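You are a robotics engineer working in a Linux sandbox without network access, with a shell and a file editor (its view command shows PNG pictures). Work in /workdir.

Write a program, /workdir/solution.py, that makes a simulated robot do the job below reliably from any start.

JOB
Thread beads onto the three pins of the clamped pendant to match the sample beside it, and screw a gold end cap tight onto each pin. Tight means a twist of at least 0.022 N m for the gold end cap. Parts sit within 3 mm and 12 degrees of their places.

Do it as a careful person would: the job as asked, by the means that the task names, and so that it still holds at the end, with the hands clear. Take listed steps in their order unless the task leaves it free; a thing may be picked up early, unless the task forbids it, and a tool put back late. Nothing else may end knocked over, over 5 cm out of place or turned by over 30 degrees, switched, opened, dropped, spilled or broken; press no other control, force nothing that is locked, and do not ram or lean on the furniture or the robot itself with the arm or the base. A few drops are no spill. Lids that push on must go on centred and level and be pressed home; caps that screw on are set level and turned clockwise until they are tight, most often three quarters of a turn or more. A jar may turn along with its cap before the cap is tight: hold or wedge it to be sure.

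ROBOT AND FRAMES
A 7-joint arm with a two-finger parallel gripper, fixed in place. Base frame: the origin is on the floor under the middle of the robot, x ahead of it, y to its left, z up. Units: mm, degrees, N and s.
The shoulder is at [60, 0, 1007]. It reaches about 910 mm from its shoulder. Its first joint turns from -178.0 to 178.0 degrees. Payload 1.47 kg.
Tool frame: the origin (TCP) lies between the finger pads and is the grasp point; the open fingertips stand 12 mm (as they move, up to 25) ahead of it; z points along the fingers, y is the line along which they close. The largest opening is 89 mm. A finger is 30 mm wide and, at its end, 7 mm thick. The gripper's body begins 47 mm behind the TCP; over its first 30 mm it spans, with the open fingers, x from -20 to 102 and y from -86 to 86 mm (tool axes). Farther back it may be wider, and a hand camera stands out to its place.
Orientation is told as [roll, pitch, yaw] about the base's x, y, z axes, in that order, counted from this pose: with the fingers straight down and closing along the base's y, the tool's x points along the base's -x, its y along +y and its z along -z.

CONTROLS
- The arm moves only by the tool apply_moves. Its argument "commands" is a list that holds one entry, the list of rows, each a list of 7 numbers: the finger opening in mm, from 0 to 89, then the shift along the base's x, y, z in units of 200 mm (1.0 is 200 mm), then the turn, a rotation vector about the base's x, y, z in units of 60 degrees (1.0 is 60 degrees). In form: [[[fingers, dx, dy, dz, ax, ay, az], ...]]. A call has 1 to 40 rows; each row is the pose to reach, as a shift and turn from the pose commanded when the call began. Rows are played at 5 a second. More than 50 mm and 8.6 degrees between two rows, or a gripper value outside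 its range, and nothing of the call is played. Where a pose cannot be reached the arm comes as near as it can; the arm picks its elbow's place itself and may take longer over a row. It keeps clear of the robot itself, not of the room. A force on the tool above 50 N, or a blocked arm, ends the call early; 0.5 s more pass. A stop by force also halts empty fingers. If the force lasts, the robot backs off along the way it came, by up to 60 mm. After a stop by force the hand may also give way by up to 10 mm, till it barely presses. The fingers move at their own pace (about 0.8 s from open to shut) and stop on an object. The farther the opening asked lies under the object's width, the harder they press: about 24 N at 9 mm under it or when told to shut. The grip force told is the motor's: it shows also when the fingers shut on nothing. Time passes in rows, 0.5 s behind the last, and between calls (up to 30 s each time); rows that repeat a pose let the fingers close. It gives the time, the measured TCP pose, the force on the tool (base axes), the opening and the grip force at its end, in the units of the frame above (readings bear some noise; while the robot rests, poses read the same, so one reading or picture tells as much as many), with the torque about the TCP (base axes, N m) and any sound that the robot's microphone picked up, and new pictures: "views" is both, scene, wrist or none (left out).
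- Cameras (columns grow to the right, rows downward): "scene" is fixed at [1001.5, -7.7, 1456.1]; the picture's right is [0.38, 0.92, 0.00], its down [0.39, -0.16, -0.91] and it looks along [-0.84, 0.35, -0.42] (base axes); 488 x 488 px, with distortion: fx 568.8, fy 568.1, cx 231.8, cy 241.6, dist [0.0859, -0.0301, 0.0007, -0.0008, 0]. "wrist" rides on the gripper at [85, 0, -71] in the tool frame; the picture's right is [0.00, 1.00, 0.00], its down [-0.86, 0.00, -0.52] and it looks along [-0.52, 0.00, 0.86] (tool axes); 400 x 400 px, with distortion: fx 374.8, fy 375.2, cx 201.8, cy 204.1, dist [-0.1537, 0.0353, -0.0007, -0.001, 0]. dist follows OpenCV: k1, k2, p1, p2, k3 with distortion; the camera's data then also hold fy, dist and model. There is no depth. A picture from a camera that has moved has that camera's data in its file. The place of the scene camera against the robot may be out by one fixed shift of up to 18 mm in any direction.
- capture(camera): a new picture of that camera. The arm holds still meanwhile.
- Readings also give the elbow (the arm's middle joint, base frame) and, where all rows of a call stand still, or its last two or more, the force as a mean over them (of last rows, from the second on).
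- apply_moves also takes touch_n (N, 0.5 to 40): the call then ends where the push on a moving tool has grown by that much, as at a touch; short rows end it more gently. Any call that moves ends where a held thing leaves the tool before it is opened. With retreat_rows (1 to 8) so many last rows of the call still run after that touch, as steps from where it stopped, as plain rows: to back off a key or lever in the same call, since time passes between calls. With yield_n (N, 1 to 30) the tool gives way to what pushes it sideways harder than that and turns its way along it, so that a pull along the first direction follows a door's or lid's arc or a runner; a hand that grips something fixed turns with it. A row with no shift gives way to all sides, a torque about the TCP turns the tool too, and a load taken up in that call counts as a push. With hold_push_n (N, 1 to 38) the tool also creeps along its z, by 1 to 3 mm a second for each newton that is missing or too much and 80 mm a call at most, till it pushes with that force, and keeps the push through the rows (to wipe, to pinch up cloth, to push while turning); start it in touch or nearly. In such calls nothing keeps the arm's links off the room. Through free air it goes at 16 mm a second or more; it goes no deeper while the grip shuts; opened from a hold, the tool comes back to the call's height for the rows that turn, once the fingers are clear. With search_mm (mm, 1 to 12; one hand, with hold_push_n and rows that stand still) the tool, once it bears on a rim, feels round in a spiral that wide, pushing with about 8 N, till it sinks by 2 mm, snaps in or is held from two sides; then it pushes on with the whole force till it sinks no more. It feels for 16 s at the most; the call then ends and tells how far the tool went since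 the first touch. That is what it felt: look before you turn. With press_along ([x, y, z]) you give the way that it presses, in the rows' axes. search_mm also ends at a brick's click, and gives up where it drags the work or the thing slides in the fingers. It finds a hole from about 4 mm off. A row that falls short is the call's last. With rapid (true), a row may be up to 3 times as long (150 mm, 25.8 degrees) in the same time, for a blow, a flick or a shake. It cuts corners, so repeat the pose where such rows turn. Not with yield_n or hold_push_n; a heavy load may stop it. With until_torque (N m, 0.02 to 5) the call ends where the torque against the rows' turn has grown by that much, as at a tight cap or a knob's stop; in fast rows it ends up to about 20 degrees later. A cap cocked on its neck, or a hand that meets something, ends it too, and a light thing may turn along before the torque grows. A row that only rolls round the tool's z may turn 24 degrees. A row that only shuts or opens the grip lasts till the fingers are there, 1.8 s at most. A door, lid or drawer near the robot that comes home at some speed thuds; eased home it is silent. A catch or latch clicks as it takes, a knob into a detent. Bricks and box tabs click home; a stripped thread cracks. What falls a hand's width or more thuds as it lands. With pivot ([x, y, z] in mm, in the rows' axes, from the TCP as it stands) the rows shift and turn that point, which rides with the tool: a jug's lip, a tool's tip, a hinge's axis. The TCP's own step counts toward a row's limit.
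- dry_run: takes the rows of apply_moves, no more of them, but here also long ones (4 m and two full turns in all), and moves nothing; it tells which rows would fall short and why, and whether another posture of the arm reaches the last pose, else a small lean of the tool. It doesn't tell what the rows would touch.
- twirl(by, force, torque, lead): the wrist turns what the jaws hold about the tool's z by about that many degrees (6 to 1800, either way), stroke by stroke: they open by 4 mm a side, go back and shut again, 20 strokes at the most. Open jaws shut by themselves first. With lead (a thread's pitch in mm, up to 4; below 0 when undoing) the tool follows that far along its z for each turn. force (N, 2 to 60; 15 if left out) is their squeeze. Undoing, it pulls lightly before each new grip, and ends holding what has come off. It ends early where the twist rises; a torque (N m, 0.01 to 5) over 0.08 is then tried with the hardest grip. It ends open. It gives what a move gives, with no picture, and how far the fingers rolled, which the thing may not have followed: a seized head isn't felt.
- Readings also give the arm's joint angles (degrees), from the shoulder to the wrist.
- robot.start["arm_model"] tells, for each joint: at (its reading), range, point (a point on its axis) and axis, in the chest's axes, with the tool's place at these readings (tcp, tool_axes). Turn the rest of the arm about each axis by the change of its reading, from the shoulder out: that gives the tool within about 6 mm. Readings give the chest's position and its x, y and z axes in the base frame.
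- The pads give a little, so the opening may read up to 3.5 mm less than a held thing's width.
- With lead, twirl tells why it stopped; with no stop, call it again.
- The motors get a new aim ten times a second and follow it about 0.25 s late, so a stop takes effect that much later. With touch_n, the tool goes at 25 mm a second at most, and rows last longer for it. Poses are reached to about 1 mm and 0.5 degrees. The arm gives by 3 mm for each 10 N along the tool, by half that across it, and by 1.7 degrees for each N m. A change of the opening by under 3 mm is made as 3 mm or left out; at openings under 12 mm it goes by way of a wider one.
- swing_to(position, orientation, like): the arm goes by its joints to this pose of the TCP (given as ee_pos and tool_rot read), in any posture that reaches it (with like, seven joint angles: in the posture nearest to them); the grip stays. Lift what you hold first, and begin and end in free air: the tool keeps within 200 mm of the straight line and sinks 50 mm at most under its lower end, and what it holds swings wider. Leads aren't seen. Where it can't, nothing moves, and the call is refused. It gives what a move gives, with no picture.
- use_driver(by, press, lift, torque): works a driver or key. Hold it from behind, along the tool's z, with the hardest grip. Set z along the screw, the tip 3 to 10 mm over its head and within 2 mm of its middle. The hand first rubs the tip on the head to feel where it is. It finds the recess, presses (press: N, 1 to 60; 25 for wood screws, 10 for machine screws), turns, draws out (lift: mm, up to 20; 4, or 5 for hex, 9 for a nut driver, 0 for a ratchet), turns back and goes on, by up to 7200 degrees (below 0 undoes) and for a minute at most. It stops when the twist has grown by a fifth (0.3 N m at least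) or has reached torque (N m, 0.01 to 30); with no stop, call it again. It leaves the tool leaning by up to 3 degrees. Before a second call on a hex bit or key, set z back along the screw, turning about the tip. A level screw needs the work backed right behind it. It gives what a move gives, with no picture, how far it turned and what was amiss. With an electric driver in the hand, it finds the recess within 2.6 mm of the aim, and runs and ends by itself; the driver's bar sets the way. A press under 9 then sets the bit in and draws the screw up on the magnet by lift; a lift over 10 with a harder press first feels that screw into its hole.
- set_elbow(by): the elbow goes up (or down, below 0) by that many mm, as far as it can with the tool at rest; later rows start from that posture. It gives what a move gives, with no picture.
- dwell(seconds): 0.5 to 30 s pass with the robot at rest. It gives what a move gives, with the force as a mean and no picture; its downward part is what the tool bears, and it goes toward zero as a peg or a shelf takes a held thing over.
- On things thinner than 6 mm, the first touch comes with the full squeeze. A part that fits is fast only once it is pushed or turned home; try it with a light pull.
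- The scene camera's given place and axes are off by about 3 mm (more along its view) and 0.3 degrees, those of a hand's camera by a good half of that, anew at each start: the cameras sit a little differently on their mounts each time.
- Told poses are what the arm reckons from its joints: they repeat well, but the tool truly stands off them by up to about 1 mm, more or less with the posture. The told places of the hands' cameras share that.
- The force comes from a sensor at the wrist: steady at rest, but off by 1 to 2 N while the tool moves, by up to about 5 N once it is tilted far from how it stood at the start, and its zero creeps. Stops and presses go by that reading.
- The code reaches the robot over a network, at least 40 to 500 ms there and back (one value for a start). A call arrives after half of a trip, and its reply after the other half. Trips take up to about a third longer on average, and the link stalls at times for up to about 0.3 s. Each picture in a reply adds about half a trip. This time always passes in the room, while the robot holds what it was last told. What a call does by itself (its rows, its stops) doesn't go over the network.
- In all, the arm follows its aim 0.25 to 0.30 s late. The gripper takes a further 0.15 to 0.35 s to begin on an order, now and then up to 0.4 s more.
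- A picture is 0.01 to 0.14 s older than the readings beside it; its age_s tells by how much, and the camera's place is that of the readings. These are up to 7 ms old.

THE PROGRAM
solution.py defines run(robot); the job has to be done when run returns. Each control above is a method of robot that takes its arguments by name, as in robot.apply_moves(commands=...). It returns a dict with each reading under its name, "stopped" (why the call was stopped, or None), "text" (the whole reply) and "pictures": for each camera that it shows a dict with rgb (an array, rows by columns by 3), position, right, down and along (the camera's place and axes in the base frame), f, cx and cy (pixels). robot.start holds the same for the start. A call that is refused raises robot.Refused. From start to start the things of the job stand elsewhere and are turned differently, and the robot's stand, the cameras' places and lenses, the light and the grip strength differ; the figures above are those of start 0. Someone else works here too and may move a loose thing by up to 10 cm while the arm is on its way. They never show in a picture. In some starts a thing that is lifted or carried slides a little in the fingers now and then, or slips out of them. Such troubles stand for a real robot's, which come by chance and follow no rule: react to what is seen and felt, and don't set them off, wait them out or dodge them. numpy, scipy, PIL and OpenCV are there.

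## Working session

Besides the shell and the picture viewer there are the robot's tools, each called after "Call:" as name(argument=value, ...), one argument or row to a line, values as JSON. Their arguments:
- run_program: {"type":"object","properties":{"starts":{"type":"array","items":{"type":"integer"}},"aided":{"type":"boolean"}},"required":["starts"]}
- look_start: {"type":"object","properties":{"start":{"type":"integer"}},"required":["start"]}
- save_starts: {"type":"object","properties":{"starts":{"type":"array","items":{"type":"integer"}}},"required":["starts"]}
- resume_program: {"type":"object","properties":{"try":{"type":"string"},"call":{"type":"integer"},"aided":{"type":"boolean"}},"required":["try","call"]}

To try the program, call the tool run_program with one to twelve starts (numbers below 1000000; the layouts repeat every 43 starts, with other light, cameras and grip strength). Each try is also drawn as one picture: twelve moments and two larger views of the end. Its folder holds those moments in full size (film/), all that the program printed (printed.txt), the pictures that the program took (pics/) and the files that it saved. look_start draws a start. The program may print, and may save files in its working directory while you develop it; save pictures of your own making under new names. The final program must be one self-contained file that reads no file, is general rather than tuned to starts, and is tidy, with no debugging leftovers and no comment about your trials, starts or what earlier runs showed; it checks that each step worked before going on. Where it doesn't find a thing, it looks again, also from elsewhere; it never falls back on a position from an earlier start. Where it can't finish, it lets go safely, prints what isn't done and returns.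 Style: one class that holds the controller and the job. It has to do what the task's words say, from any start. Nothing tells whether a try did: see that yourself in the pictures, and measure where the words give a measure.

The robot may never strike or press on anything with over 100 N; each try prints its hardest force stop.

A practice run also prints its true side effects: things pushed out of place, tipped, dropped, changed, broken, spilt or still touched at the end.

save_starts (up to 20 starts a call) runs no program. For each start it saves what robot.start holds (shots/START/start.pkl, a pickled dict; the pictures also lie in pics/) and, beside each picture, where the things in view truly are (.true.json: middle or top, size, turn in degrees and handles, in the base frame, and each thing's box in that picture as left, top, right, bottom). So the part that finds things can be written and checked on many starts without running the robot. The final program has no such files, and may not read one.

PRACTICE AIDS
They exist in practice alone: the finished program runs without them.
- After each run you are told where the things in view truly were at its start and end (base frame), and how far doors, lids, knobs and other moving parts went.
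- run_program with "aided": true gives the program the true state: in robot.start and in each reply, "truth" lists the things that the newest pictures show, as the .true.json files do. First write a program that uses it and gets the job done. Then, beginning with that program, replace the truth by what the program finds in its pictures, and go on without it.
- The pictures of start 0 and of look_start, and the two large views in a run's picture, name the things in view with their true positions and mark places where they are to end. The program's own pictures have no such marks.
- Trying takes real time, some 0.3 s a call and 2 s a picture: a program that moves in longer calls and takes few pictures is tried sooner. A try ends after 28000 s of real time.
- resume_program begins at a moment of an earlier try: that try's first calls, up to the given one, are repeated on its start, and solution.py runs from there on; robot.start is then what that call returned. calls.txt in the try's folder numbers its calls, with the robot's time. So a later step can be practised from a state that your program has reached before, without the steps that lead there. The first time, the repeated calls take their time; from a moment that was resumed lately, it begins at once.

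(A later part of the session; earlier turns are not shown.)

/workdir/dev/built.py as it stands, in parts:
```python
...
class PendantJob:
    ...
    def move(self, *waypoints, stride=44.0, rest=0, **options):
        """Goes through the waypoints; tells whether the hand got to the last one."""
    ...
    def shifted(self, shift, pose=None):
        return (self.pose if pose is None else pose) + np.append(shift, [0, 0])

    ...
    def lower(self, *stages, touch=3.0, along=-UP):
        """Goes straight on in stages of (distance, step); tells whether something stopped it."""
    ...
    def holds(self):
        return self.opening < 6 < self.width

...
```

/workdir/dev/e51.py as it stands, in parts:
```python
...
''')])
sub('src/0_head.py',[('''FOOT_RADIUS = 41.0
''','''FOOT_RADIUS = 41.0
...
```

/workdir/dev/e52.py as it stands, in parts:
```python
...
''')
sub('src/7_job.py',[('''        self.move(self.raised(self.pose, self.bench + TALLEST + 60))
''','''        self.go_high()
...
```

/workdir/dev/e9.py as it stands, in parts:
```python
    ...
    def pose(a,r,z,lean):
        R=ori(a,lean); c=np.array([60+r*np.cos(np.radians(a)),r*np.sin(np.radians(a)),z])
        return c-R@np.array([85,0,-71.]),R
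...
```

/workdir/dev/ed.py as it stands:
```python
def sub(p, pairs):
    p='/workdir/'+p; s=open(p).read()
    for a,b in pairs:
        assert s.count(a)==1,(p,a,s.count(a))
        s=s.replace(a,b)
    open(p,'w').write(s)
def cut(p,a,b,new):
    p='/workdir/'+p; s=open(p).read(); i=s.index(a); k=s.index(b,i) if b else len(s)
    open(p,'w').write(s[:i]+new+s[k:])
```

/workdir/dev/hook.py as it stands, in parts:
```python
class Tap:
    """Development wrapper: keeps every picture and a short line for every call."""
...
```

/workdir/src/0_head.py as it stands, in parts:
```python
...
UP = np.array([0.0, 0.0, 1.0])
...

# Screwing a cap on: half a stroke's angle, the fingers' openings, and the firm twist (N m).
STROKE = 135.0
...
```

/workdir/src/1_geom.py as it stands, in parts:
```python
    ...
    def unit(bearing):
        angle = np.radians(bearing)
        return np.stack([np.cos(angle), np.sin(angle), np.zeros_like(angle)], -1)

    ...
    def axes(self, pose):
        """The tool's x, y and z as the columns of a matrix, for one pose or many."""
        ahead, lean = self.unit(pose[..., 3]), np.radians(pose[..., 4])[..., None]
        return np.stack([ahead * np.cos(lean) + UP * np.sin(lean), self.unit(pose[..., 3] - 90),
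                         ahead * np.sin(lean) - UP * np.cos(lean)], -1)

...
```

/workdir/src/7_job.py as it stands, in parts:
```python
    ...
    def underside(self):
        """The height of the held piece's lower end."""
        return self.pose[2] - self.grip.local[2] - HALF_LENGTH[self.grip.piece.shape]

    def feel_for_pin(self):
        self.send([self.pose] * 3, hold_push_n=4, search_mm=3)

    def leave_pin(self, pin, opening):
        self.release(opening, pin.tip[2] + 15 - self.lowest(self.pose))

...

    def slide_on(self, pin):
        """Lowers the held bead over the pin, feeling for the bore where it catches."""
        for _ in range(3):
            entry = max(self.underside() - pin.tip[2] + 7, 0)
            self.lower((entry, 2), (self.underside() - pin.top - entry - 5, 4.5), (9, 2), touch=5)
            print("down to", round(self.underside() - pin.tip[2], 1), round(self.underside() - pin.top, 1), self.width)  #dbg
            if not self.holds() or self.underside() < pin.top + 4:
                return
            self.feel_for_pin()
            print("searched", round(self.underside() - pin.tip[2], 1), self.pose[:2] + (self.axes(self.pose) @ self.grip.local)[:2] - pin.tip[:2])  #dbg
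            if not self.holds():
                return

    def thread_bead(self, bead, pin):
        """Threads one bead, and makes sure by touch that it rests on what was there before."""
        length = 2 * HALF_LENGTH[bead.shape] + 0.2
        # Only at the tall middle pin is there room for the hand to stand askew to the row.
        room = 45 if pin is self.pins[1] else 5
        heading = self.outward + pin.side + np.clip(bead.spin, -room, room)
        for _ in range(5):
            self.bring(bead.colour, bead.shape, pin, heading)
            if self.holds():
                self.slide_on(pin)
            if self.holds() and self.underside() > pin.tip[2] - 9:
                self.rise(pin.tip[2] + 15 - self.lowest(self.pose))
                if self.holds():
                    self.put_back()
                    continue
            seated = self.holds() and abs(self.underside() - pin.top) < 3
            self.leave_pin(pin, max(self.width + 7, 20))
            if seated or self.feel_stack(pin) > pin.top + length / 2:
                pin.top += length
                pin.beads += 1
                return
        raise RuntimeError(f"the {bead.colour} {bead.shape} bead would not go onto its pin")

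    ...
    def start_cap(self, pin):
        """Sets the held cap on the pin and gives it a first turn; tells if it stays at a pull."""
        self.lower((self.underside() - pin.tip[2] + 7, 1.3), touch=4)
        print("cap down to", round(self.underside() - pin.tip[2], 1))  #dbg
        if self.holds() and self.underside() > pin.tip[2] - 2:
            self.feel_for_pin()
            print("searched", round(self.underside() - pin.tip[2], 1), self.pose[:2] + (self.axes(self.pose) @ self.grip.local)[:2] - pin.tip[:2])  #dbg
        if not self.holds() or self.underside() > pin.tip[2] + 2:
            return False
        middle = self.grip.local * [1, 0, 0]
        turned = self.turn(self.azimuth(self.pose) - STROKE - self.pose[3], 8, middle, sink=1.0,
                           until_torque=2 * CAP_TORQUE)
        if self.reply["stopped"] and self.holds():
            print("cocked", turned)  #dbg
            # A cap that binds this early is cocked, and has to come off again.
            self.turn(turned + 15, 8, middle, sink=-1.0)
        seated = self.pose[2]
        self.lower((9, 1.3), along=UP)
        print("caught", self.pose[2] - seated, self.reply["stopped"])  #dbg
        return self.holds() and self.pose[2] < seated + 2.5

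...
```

```bash
cd /workdir; for f in runs/026_start1/calls.log runs/028_start35/calls.log runs/028_start37/calls.log; do echo == $f; grep -B3 -A3 "searched" $f | cut -c1-420; done; grep -h "# stack" runs/*/calls.log | tr '\n' ';'
```

```text
== runs/026_start1/calls.log
49 apply 22 {'touch_n': 5} t=150.9 p=[367.3, 357.0, 1084.7] r=[-0.2, -0.1, 135.1] F=[0.3, -0.3, 0.4] T=[0.01, 0.06, 0.0] w=12.7/27.9 j=[31, -2, 18, 100, 1, 82, 94] e=1301 stopped in row 7: the force on the tool changed by as much as was asked; the commanded pos  
# down to -1.2 48.3 12.7
50 apply 3 {'hold_push_n': 4, 'search_mm': 3} t=160.1 p=[366.8, 358.0, 1036.8] r=[0.3, -0.2, 135.1] F=[0.3, -0.1, 0.8] T=[-0.01, 0.07, -0.01] w=12.7/28.0 j=[31, -1, 18, 107, 1, 75, 94] e=1301 stopped in row 3: it sank and bears again, or is held from two sides; the commanded pose i mean force: [0.12, -0.05, 1.17]  the tool went since the first touch: [-0.9, 0.8, -48.0] 
# searched -49.1 [-1.14  1.59]
51 apply 6 {'touch_n': 5} t=161.6 p=[366.8, 358.0, 1036.8] r=[-0.2, -0.1, 135.1] F=[0.3, -0.2, 0.4] T=[0.0, 0.06, -0.01] w=12.7/28.0 j=[31, -2, 18, 107, 1, 74, 94] e=1301 stopped in row 4: the force on the tool changed by as much as was asked; the commanded pos  
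# down to -49.1 0.4 12.7
52 apply 2  t=163.3 p=[366.8, 358.0, 1036.7] r=[-0.2, -0.1, 135.1] F=[0.4, -0.1, 0.0] T=[0.02, 0.05, -0.01] w=20.1/0.0 j=[31, -2, 18, 107, 1, 74, 94] e=1301  mean force: [0.47, -0.12, -0.05] 
== runs/028_start35/calls.log
192 apply 26 {'touch_n': 5} t=447.0 p=[199.5, 454.4, 1104.1] r=[-0.2, 0.2, -45.0] F=[-0.7, 0.2, 0.3] T=[-0.07, -0.06, 0.01] w=13.7/28.3 j=[60, 0, 13, 94, 0, 86, -62] e=1300 stopped in row 7: the force on the tool changed by as much as was asked; the commanded pos  
# down to -1.5 69.0 13.7
193 apply 3 {'hold_push_n': 4, 'search_mm': 3} t=456.6 p=[199.9, 453.5, 1038.6] r=[0.0, 0.3, -45.0] F=[0.0, 0.5, 0.1] T=[-0.08, 0.03, 0.01] w=13.7/27.6 j=[60, -1, 13, 106, 0, 75, -62] e=1301  mean force: [-0.52, 0.36, 0.41]  the tool went since the first touch: [0.5, -1.2, -65.6]
# searched -67.0 [ 0.2  -0.26]
194 apply 6 {'touch_n': 5} t=458.2 p=[199.9, 453.2, 1034.8] r=[-0.1, 0.3, -45.1] F=[-0.4, -0.2, 0.1] T=[0.0, -0.03, 0.01] w=13.7/27.8 j=[60, -1, 13, 107, 0, 74, -62] e=1301 stopped in row 5: the force on the tool changed by as much as was asked; the commanded pos  
# down to -70.8 -0.3 13.7
195 apply 2  t=459.6 p=[199.9, 453.2, 1034.8] r=[0.0, 0.3, -45.1] F=[-0.4, -0.1, -0.4] T=[0.01, -0.04, 0.01] w=20.9/0.1 j=[60, -1, 13, 107, 0, 74, -62] e=1301  mean force: [-0.39, -0.08, -0.19] 
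== runs/028_start37/calls.log
105 apply 14 {'touch_n': 5} t=263.5 p=[435.6, 431.3, 1084.7] r=[0.0, -0.2, 135.2] F=[-0.5, -0.2, 0.6] T=[0.01, -0.04, 0.01] w=13.9/27.3 j=[44, 21, 6, 71, -2, 88, 95] e=1263 stopped in row 5: the force on the tool changed by as much as was asked; the commanded pos  
# down to 0.8 21.4 13.9
106 apply 3 {'hold_push_n': 4, 'search_mm': 3} t=272.4 p=[435.5, 437.2, 1064.5] r=[-0.6, -0.6, 135.1] F=[-0.6, -0.1, 0.8] T=[0.0, -0.07, 0.0] w=13.9/27.8 j=[44, 20, 6, 75, -2, 84, 95] e=1264 stopped in row 3: it sank and bears again, or is held from two sides; the commanded pose i mean force: [-0.6, 0.76, 2.88]  the tool went since the first touch: [-0.2, 6.0, -20.1] 
# searched -19.4 [-0.41  6.34]
107 apply 6 {'touch_n': 5} t=274.1 p=[435.6, 437.4, 1064.5] r=[-0.2, -0.6, 135.1] F=[-0.3, 0.1, 0.8] T=[-0.02, -0.05, -0.01] w=13.9/27.6 j=[44, 21, 6, 74, -2, 85, 95] e=1263 stopped in row 4: the force on the tool changed by as much as was asked; the commanded pos  
# down to -19.4 1.2 13.9
108 apply 2  t=275.6 p=[435.6, 437.4, 1064.5] r=[-0.2, -0.6, 135.1] F=[-0.5, 0.0, 0.1] T=[0.01, -0.06, 0.0] w=20.4/0.0 j=[44, 21, 6, 74, -2, 85, 95] e=1263  mean force: [-0.4, 0.04, 0.29] 
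--
186 apply 14 {'touch_n': 5} t=466.9 p=[388.4, 478.4, 1082.8] r=[0.1, -0.1, -45.1] F=[-0.3, 0.0, 0.7] T=[-0.02, -0.04, 0.0] w=13.9/28.2 j=[34, 25, 31, 68, -12, 90, -72] e=1254 stopped in row 7: the force on the tool changed by as much as was asked; the commanded pos  
# down to -2.3 18.3 13.9
187 apply 3 {'hold_push_n': 4, 'search_mm': 3} t=472.9 p=[386.6, 480.1, 1062.7] r=[0.3, 0.0, -45.1] F=[-0.3, 0.0, 1.0] T=[0.01, -0.04, 0.01] w=13.9/27.4 j=[34, 24, 31, 73, -12, 86, -72] e=1257 stopped in row 3: it sank and bears again, or is held from two sides; the commanded pose i mean force: [-0.3, -0.17, 2.52]  the tool went since the first touch: [-1.8, 1.4, -20.1] 
# searched -22.4 [-1.17  1.38]
188 apply 6 {'touch_n': 5} t=474.5 p=[386.5, 480.1, 1062.6] r=[0.3, 0.0, -45.1] F=[-0.3, -0.1, 1.0] T=[0.0, -0.03, 0.0] w=13.9/28.0 j=[34, 24, 31, 73, -12, 86, -72] e=1257 stopped in row 4: the force on the tool changed by as much as was asked; the commanded pos  
# down to -22.5 -1.9 13.9
189 apply 2  t=476.0 p=[386.5, 480.1, 1062.6] r=[0.3, 0.0, -45.1] F=[-0.2, -0.1, 0.2] T=[0.01, -0.02, 0.01] w=21.1/0.2 j=[34, 24, 31, 73, -12, 86, -72] e=1257  mean force: [-0.17, 0.0, 0.41] 
# stack 0.8 -48.7;# stack 0.7 -32.8;# stack 0.5 -19.8;# stack -0.1 -6.7;# stack 0.7 -60.6;# stack 0.5 -48.6;# stack -0.2 -35.6;# stack 0.1 -20.1;# stack 0.2 -6.8;# stack 13.4 6.0;# stack 12.6 5.9;# stack 13.0 6.0;# stack 0.8 -47.7;# stack 0.6 -32.5;# stack 0.3 -19.6;# stack -0.3 -6.5;# stack 0.8 -59.8;# stack 0.5 -47.9;# stack 0.5 -34.2;# stack 0.9 -18.6;# stack 0.1 -6.2;# stack 13.7 7.3;# stack 13.6 7.4;# stack 13.2 7.0;# stack 0.9 -47.4;# stack 0.9 -32.7;# stack 0.7 -19.6;# stack 0.8 -5.8;# stack 0.6 -60.7;# stack 0.5 -48.6;# stack 0.2 -35.2;# stack 0.9 -19.3;# stack 0.1 -6.9;# stack 14.6 8.4;# stack 13.8 7.1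;# stack 13.4 6.4;# stack 0.9 -48.6;# stack 0.7 -33.6;# stack 0.8 -20.3;# stack 0.1 -7.3;# stack 0.7 -60.6;# stack 0.5 -48.6;# stack 0.3 -35.1;# stack -0.1 -20.3;# stack 0.1 -6.9;# stack 14.9 7.5;# stack 14.6 7.2;# stack 12.2 5.2;# stack 1.1 -48.7;# stack 0.7 -32.8;# stack 0.6 -19.8;# stack 0.5 -6.2;# stack 0.9 -60.6;# stack 0.5 -48.9;# stack -0.1 -35.7;# stack 0.2 -20.3;# stack 0.0 -7.2;# stack 13.6 6.0;# stack 14.7 8.0;# stack 13.9 6.6;# stack 0.7 -49.1;# stack 0.6 -33.2;# stack 0.4 -20.2;# stack -0.3 -7.2;# stack 0.6 -61.5;# stack 0.3 -49.5;# stack 0.4 -35.8;# stack 0.3 -20.7;# stack -0.5 -8.2;# stack 13.3 5.7;# stack 14.3 7.4;# stack 12.2 4.4;# stack 0.9 -47.6;# stack 0.5 -33.8;# stack 0.3 -20.8;# stack -0.2 -7.6;# stack 0.5 -60.8;# stack 0.2 -48.9;# stack 0.1 -35.3;# stack -0.2 -20.4;# stack -0.1 -7.1;# stack 13.7 7.3;# stack 13.5 6.1;# stack 13.2 6.2;# stack 1.0 -48.2;# stack 1.0 -33.0;# stack 0.5 -20.4;# stack 0.2 -7.0;# stack 0.8 -60.5;# stack 0.8 -48.3;# stack -0.3 -35.7;# stack 0.1 -20.1;# stack 0.4 -6.6;# stack 13.8 6.6;# stack 12.2 5.0;# stack 13.7 6.7;
```

```bash
cd /workdir; rm -rf src_028; cp -r src src_028; cd dev; cat ed.py; python - <<'EOF'
from ed import *
cut('src/7_job.py', '    def feel_for_pin(self):', '    def leave_pin(', '''    def feel_for_pin(self, pin, depth, step, enough):
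        """Lowers the held piece over the pin's tip. While it catches before it is deep enough,
        it is lifted and tried a little to one side. Tells whether it went on at once."""
        over = self.pose
        for tries, shift in enumerate(PROBES):
            if tries:
                self.move(self.shifted((over[2] - self.pose[2]) * UP),
                          self.shifted(self.axes(over)[:, :2] @ shift, over), rest=1)
            self.lower((self.underside() - pin.tip[2] + depth, step), touch=4)
            print("probe", tries, self.grip.piece.shape, round(self.underside() - pin.tip[2], 1), (self.pose - over)[:3] @ self.axes(over), self.width)  #dbg
            if not self.holds() or self.underside() < pin.tip[2] - enough:
                break
        return not tries

''')
cut('src/7_job.py', '    def slide_on(self, pin):', '    def thread_bead(', '''    def slide_on(self, pin):
        """Takes the held bead down the pin; tells whether it got to its place without a hitch."""
        smooth = self.feel_for_pin(pin, 11, 2, ON_PIN)
        for touch in (5, 10):
            if self.holds() and pin.top + 4 < self.underside() < pin.tip[2] - ON_PIN:
                self.lower((self.underside() - pin.top - 5, 4.5), (9, 2), touch=touch)
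                print("down to", round(self.underside() - pin.tip[2], 1), round(self.underside() - pin.top, 1), self.width, touch)  #dbg
        return smooth and self.holds() and abs(self.underside() - pin.top) < 3

''')
sub('src/7_job.py', [('''            if self.holds():
                self.slide_on(pin)
            if self.holds() and self.underside() > pin.tip[2] - 9:
''', '''            seated = self.holds() and self.slide_on(pin)
            if self.holds() and self.underside() > pin.tip[2] - ON_PIN:
'''), ('''            seated = self.holds() and abs(self.underside() - pin.top) < 3
            self.leave_pin(pin, max''', '''            self.leave_pin(pin, max''')])
cut('src/7_job.py', '        self.lower((self.underside() - pin.tip[2] + 7, 1.3), touch=4)', '        if not self.holds() or self.underside() > pin.tip[2] + 2:', '''        self.feel_for_pin(pin, 7, 1.3, 2.5)
''')
sub('src/7_job.py', [('middle = self.grip.local * [1, 0, 0]', 'middle = (pin.tip - self.pose[:3]) @ self.axes(self.pose) * [1, 0, 0]')])
sub('src/0_head.py', [('''# Screwing a cap on:''', '''# How far down a pin a bead is surely on it, and the shifts (tool x, y) at which a bore is tried.
ON_PIN = 9.0
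PROBES = [(0, 0), (1.7, 0), (-1.7, 0), (0, 1.7), (0, -1.7), (1.7, 1.7), (-1.7, 1.7), (-1.7, -1.7),
          (1.7, -1.7), (0, 0)]

# Screwing a cap on:''')])
EOF
cat > r5.py <<'EOF'


class Offset(PendantJob):
    """Development only: misjudges where each piece sits in the fingers, to practise the probing."""
    def close_on(s, grip):
        super().close_on(grip)
        if s.grip is not None and grip.direct:
            a = s.dice.choice([0, 180, 0, 180, 90, 270]) + s.dice.uniform(-25, 25)
            off = s.dice.uniform(1.8, 2.6) * s.unit(a)
            grip.local = grip.local + off
            print('OFFSET', off)


def run(robot):
    import builtins
    j = Offset(Tap(robot))
    j.dice = np.random.default_rng(int(abs(robot.start['ee_pos'][0]) * 10))
    j.robot.job = j; j.robot.most = 1300; j.robot.longest = 3200
    try: j.run()
    except KeyboardInterrupt: builtins.print('WATCHDOG')
    finally: builtins.print([l.strip() for l in open('calls.log') if l.startswith(('# Done', '# Not', '# Pin'))], j.reply['clock'])
EOF
cd ..; sed -n 20,100p src/7_job.py; dev/build.sh r5.py; cat src/1_geom.py
```

```text
def sub(p, pairs):
    p='/workdir/'+p; s=open(p).read()
    for a,b in pairs:
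        assert s.count(a)==1,(p,a,s.count(a))
        s=s.replace(a,b)
    open(p,'w').write(s)
def cut(p,a,b,new):
    p='/workdir/'+p; s=open(p).read(); i=s.index(a); k=s.index(b,i) if b else len(s)
    open(p,'w').write(s[:i]+new+s[k:])
    def underside(self):
        """The height of the held piece's lower end."""
        return self.pose[2] - self.grip.local[2] - HALF_LENGTH[self.grip.piece.shape]

    def feel_for_pin(self, pin, depth, step, enough):
        """Lowers the held piece over the pin's tip. While it catches before it is deep enough,
        it is lifted and tried a little to one side. Tells whether it went on at once."""
        over = self.pose
        for tries, shift in enumerate(PROBES):
            if tries:
                self.move(self.shifted((over[2] - self.pose[2]) * UP),
                          self.shifted(self.axes(over)[:, :2] @ shift, over), rest=1)
            self.lower((self.underside() - pin.tip[2] + depth, step), touch=4)
            print("probe", tries, self.grip.piece.shape, round(self.underside() - pin.tip[2], 1), (self.pose - over)[:3] @ self.axes(over), self.width)  #dbg
            if not self.holds() or self.underside() < pin.tip[2] - enough:
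                break
        return not tries

    def leave_pin(self, pin, opening):
        self.release(opening, pin.tip[2] + 15 - self.lowest(self.pose))

    def feel_stack(self, pin):
        """The height at which two fingertips astride the pin meet what is on it."""
        self.set_fingers(8)
        self.travel(np.append(pin.tip + (FINGERTIP + 18) * UP, [self.outward + pin.side, 0]))
        self.lower((self.lowest(self.pose) - pin.top, 2.5))
        top = self.lowest(self.pose)
        print("stack", round(top - pin.top, 1), round(top - pin.tip[2], 1))  #dbg
        self.leave_pin(pin, self.opening)
        return top

    def slide_on(self, pin):
        """Takes the held bead down the pin; tells whether it got to its place without a hitch."""
        smooth = self.feel_for_pin(pin, 11, 2, ON_PIN)
        for touch in (5, 10):
            if self.holds() and pin.top + 4 < self.underside() < pin.tip[2] - ON_PIN:
                self.lower((self.underside() - pin.top - 5, 4.5), (9, 2), touch=touch)
                print("down to", round(self.underside() - pin.tip[2], 1), round(self.underside() - pin.top, 1), self.width, touch)  #dbg
        return smooth and self.holds() and abs(self.underside() - pin.top) < 3

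    def thread_bead(self, bead, pin):
        """Threads one bead, and makes sure by touch that it rests on what was there before."""
        length = 2 * HALF_LENGTH[bead.shape] + 0.2
        # Only at the tall middle pin is there room for the hand to stand askew to the row.
        room = 45 if pin is self.pins[1] else 5
        heading = self.outward + pin.side + np.clip(bead.spin, -room, room)
        for _ in range(5):
            self.bring(bead.colour, bead.shape, pin, heading)
            seated = self.holds() and self.slide_on(pin)
            if self.holds() and self.underside() > pin.tip[2] - ON_PIN:
                self.rise(pin.tip[2] + 15 - self.lowest(self.pose))
                if self.holds():
                    self.put_back()
                    continue
            self.leave_pin(pin, max(self.width + 7, 20))
            if seated or self.feel_stack(pin) > pin.top + length / 2:
                pin.top += length
                pin.beads += 1
                return
        raise RuntimeError(f"the {bead.colour} {bead.shape} bead would not go onto its pin")

    def turn(self, angle, step, local=(0.0, 0.0, 0.0), sink=0.0, **options):
        """Rolls the hand about a point given in tool axes; tells how far it went clockwise."""
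        start = planned = self.pose * [1, 1, 1, 1, 0]
        centre = start[:3] + self.axes(start) @ local
        parts = np.linspace(0, 1, int(abs(angle) / step) + 2)[1:]
        for chunk in np.array_split(parts, int(abs(angle) / 150) + 1):
            poses = [self.holding_pose(centre - sink * part * UP, local, start[3] + part * angle)
                     for part in chunk]
            self.aim_at(planned)
            planned = poses[-1]
            if self.send(poses, **options)["stopped"]:
                break
        return start[3] - self.pose[3]

    def start_cap(self, pin):
        """Sets the held cap on the pin and gives it a first turn; tells if it stays at a pull."""
        self.feel_for_pin(pin, 7, 1.3, 2.5)
        if not self.holds() or self.underside() > pin.tip[2] + 2:
            return False
        middle = (pin.tip - self.pose[:3]) @ self.axes(self.pose) * [1, 0, 0]
1641 solution.py
    # ------------------------------------------------------------------ geometry

    @staticmethod
    def wrap(angle, period=360.0):
        return (angle + period / 2) % period - period / 2

    @staticmethod
    def unit(bearing):
        angle = np.radians(bearing)
        return np.stack([np.cos(angle), np.sin(angle), np.zeros_like(angle)], -1)

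    @staticmethod
    def bearing(vector):
        return np.degrees(np.arctan2(vector[..., 1], vector[..., 0]))

    def plan_axes(self, turn):
        """Rows: the level direction of this bearing, and the one to its left."""
        return self.unit(np.array([turn, turn + 90.0]))

    def axes(self, pose):
        """The tool's x, y and z as the columns of a matrix, for one pose or many."""
        ahead, lean = self.unit(pose[..., 3]), np.radians(pose[..., 4])[..., None]
        return np.stack([ahead * np.cos(lean) + UP * np.sin(lean), self.unit(pose[..., 3] - 90),
                         ahead * np.sin(lean) - UP * np.cos(lean)], -1)

    def cameras(self, poses):
        return poses[..., :3] + self.axes(poses) @ CAMERA_PLACE
```

Call:
run_program(
  starts=[37,0,3,5],
)

```text
start 37: the program ran to its end; ended at 1379 s after 640 calls; force stops 0; side effects: none; picture: runs/031_start37/film.png
truly, at the start (base frame, mm): pink barrel bead middle [475.0, 382.0, 952.0], turned 54.0 degrees; teal cube bead middle [260.0, 516.0, 951.0], turned -157.0 degrees; white round bead middle [590.0, 413.0, 947.0], turned 180.0 degrees; silver ribbed bead middle [267.0, 563.0, 949.0], turned 160.0 degrees; purple hexagonal bead middle [543.0, 207.0, 946.0], turned -40.0 degrees; pink round bead middle [348.0, 407.0, 947.0], turned 74.0 degrees; blue barrel bead middle [467.0, 287.0, 952.0], turned 136.0 degrees; white cube bead middle [338.0, 578.0, 951.0], turned -25.0 degrees; pink barrel bead middle [339.0, 504.0, 952.0], turned -129.0 degrees; teal cube bead middle [389.0, 387.0, 946.0], turned 156.0 degrees; white round bead middle [240.0, 651.0, 947.0], turned 157.0 degrees; gold end cap middle [331.0, 540.0, 952.0], turned -43.0 degrees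; gold end cap middle [582.0, 323.0, 952.0], turned -180.0 degrees; gold end cap middle [538.0, 330.0, 952.0], turned 11.0 degrees
truly, at the end (base frame, mm): pink barrel bead middle [436.0, 430.0, 1017.0], turned -21.0 degrees; teal cube bead middle [388.0, 478.0, 1031.0], turned -179.0 degrees; white round bead middle [435.0, 431.0, 1045.0], turned -177.0 degrees; silver ribbed bead middle [412.0, 453.0, 1014.0], turned 158.0 degrees; purple hexagonal bead middle [411.0, 455.0, 1025.0], turned -59.0 degrees; pink round bead middle [411.0, 454.0, 1038.0], turned -1.0 degrees; blue barrel bead middle [411.0, 454.0, 1052.0], turned 136.0 degrees; white cube bead middle [412.0, 453.0, 1066.0], turned -90.0 degrees; pink barrel bead middle [387.0, 479.0, 1017.0], turned 91.0 degrees; teal cube bead middle [435.0, 431.0, 1031.0], turned -180.0 degrees; white round bead middle [388.0, 478.0, 1045.0], turned 156.0 degrees; gold end cap middle [435.0, 430.0, 1059.0], turned -41.0 degrees; gold end cap middle [411.0, 454.0, 1081.0], turned -11.0 degrees; gold end cap middle [387.0, 478.0, 1059.0], turned 14.0 degrees; teal barrel bead middle [333.0, 470.0, 952.0], turned -23.0 degrees; purple round bead middle [517.0, 412.0, 952.0], turned -25.0 degrees
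truly, parts that move: bench scale tare button slides from 0 (shut) to 2 (open) mm: -0 at the start, -0 to -0 on the way, -0 at the end
['# Done: all beads are threaded and the three end caps are tight.'] 1378.8

start 0: the program ran to its end; ended at 1012 s after 485 calls; force stops 0; side effects: none; picture: runs/031_start0/film.png
truly, at the start (base frame, mm): pink barrel bead middle [320.0, 232.0, 952.0], turned -29.0 degrees; teal cube bead middle [95.0, 334.0, 946.0], turned 38.0 degrees; white round bead middle [408.0, 348.0, 947.0], turned -165.0 degrees; silver ribbed bead middle [107.0, 467.0, 949.0], turned -78.0 degrees; purple hexagonal bead middle [412.0, 138.0, 949.0], turned 162.0 degrees; pink round bead middle [319.0, 397.0, 947.0], turned -4.0 degrees; blue barrel bead middle [288.0, 183.0, 952.0], turned -40.0 degrees; white cube bead middle [163.0, 501.0, 951.0], turned 158.0 degrees; pink barrel bead middle [327.0, 349.0, 947.0], turned -70.0 degrees; teal cube bead middle [176.0, 256.0, 946.0], turned 142.0 degrees; white round bead middle [61.0, 484.0, 947.0], turned 3.0 degrees; gold end cap middle [157.0, 419.0, 952.0], turned -45.0 degrees; gold end cap middle [480.0, 269.0, 947.0], turned 170.0 degrees; gold end cap middle [353.0, 195.0, 952.0], turned -49.0 degrees; sample pendant stand middle [426.0, 42.0, 1014.0], turned -51.0 degrees; pink cube bead middle [348.0, 124.0, 951.0], turned -29.0 degrees
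truly, at the end (base frame, mm): pink barrel bead middle [294.0, 289.0, 1017.0], turned 136.0 degrees; teal cube bead middle [247.0, 337.0, 1031.0], turned 89.0 degrees; white round bead middle [293.0, 289.0, 1045.0], turned 110.0 degrees; silver ribbed bead middle [271.0, 313.0, 1014.0], turned -77.0 degrees; purple hexagonal bead middle [271.0, 313.0, 1025.0], turned 179.0 degrees; pink round bead middle [270.0, 313.0, 1038.0], turned 20.0 degrees; blue barrel bead middle [270.0, 313.0, 1052.0], turned -81.0 degrees; white cube bead middle [270.0, 313.0, 1066.0], turned 89.0 degrees; pink barrel bead middle [246.0, 336.0, 1017.0], turned 20.0 degrees; teal cube bead middle [294.0, 289.0, 1031.0], turned -90.0 degrees; white round bead middle [246.0, 337.0, 1045.0], turned 3.0 degrees; gold end cap middle [270.0, 313.0, 1081.0], turned -45.0 degrees; gold end cap middle [246.0, 337.0, 1059.0], turned 172.0 degrees; gold end cap middle [294.0, 288.0, 1059.0], turned -62.0 degrees; purple round bead middle [357.0, 265.0, 952.0], turned -29.0 degrees; teal barrel bead middle [157.0, 348.0, 952.0], turned -25.0 degrees
truly, parts that move: bench scale tare button slides from 0 (shut) to 2 (open) mm: -0 at the start, -0 to -0 on the way, -0 at the end
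['# Done: all beads are threaded and the three end caps are tight.'] 1011.7

start 3: the program ran to its end; ended at 1315 s after 592 calls; force stops 0; side effects: none; picture: runs/031_start3/film.png
truly, at the start (base frame, mm): pink barrel bead middle [394.0, 323.0, 952.0], turned -46.0 degrees; teal cube bead middle [136.0, 430.0, 949.0], turned -32.0 degrees; white round bead middle [548.0, 339.0, 947.0], turned -152.0 degrees; silver ribbed bead middle [119.0, 514.0, 949.0], turned 68.0 degrees; purple hexagonal bead middle [461.0, 165.0, 946.0], turned -10.0 degrees; pink round bead middle [351.0, 464.0, 947.0], turned 99.0 degrees; blue barrel bead middle [379.0, 271.0, 952.0], turned -52.0 degrees; white cube bead middle [229.0, 536.0, 951.0], turned -156.0 degrees; pink barrel bead middle [239.0, 488.0, 952.0], turned -103.0 degrees; teal cube bead middle [318.0, 286.0, 948.0], turned 35.0 degrees; white round bead middle [359.0, 528.0, 947.0], turned 65.0 degrees; gold end cap middle [204.0, 508.0, 952.0], turned -88.0 degrees; gold end cap middle [559.0, 218.0, 947.0], turned 108.0 degrees; gold end cap middle [414.0, 277.0, 952.0], turned -66.0 degrees; teal barrel bead middle [199.0, 425.0, 952.0], turned -13.0 degrees; flocked bead board middle [185.0, 494.0, 942.0], turned -33.0 degrees
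truly, at the end (base frame, mm): pink barrel bead middle [365.0, 360.0, 1017.0], turned -20.0 degrees; teal cube bead middle [317.0, 407.0, 1031.0], turned 2.0 degrees; white round bead middle [318.0, 407.0, 1045.0], turned -157.0 degrees; silver ribbed bead middle [340.0, 384.0, 1014.0], turned 68.0 degrees; purple hexagonal bead middle [342.0, 383.0, 1025.0], turned 0.0 degrees; pink round bead middle [342.0, 383.0, 1038.0], turned 171.0 degrees; blue barrel bead middle [341.0, 383.0, 1052.0], turned -81.0 degrees; white cube bead middle [341.0, 383.0, 1066.0], turned -88.0 degrees; pink barrel bead middle [317.0, 408.0, 1017.0], turned -114.0 degrees; teal cube bead middle [365.0, 359.0, 1031.0], turned 2.0 degrees; white round bead middle [365.0, 360.0, 1045.0], turned 68.0 degrees; gold end cap middle [317.0, 407.0, 1059.0], turned -87.0 degrees; gold end cap middle [341.0, 383.0, 1081.0], turned 110.0 degrees; gold end cap middle [365.0, 359.0, 1059.0], turned 95.0 degrees; purple round bead middle [440.0, 343.0, 952.0], turned -46.0 degrees; flocked bead board middle [414.0, 277.0, 942.0], turned -66.0 degrees
truly, parts that move: bench scale tare button slides from 0 (shut) to 2 (open) mm: -0 at the start, -0 to -0 on the way, -0 at the end
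['# Done: all beads are threaded and the three end caps are tight.'] 1314.4

start 5: the program ran to its end; ended at 1129 s after 505 calls; force stops 0; side effects: none; picture: runs/031_start5/film.png
truly, at the start (base frame, mm): pink barrel bead middle [258.0, 368.0, 947.0], turned -78.0 degrees; teal cube bead middle [57.0, 477.0, 951.0], turned -32.0 degrees; white round bead middle [398.0, 403.0, 947.0], turned 96.0 degrees; silver ribbed bead middle [9.0, 581.0, 944.0], turned -29.0 degrees; purple hexagonal bead middle [382.0, 280.0, 951.0], turned -27.0 degrees; pink round bead middle [210.0, 575.0, 947.0], turned 3.0 degrees; blue barrel bead middle [311.0, 281.0, 952.0], turned -27.0 degrees; white cube bead middle [110.0, 550.0, 951.0], turned 27.0 degrees; pink barrel bead middle [143.0, 501.0, 952.0], turned -145.0 degrees; teal cube bead middle [210.0, 340.0, 946.0], turned -148.0 degrees; white round bead middle [34.0, 619.0, 947.0], turned -87.0 degrees; gold end cap middle [68.0, 521.0, 952.0], turned -73.0 degrees; gold end cap middle [522.0, 282.0, 947.0], turned 89.0 degrees; gold end cap middle [357.0, 338.0, 952.0], turned 63.0 degrees; pink cube bead middle [346.0, 245.0, 951.0], turned -27.0 degrees; flocked bead board middle [348.0, 316.0, 942.0], turned -47.0 degrees
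truly, at the end (base frame, mm): pink barrel bead middle [259.0, 394.0, 1017.0], turned -22.0 degrees; teal cube bead middle [211.0, 443.0, 1031.0], turned -1.0 degrees; white round bead middle [258.0, 395.0, 1045.0], turned 8.0 degrees; silver ribbed bead middle [235.0, 419.0, 1014.0], turned -23.0 degrees; purple hexagonal bead middle [235.0, 418.0, 1025.0], turned -1.0 degrees; pink round bead middle [235.0, 419.0, 1038.0], turned 3.0 degrees; blue barrel bead middle [236.0, 418.0, 1052.0], turned -24.0 degrees; white cube bead middle [235.0, 418.0, 1066.0], turned 0.0 degrees; pink barrel bead middle [211.0, 443.0, 1017.0], turned -157.0 degrees; teal cube bead middle [259.0, 395.0, 1031.0], turned -92.0 degrees; white round bead middle [211.0, 442.0, 1045.0], turned -87.0 degrees; gold end cap middle [211.0, 443.0, 1059.0], turned -71.0 degrees; gold end cap middle [235.0, 419.0, 1081.0], turned 89.0 degrees; gold end cap middle [259.0, 395.0, 1059.0], turned 77.0 degrees; teal barrel bead middle [119.0, 420.0, 952.0], turned -18.0 degrees; purple round bead middle [350.0, 386.0, 952.0], turned -27.0 degrees
truly, parts that move: bench scale tare button slides from 0 (shut) to 2 (open) mm: -0 at the start, -0 to -0 on the way, -0 at the end
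['# Done: all beads are threaded and the three end caps are tight.'] 1129.1
```

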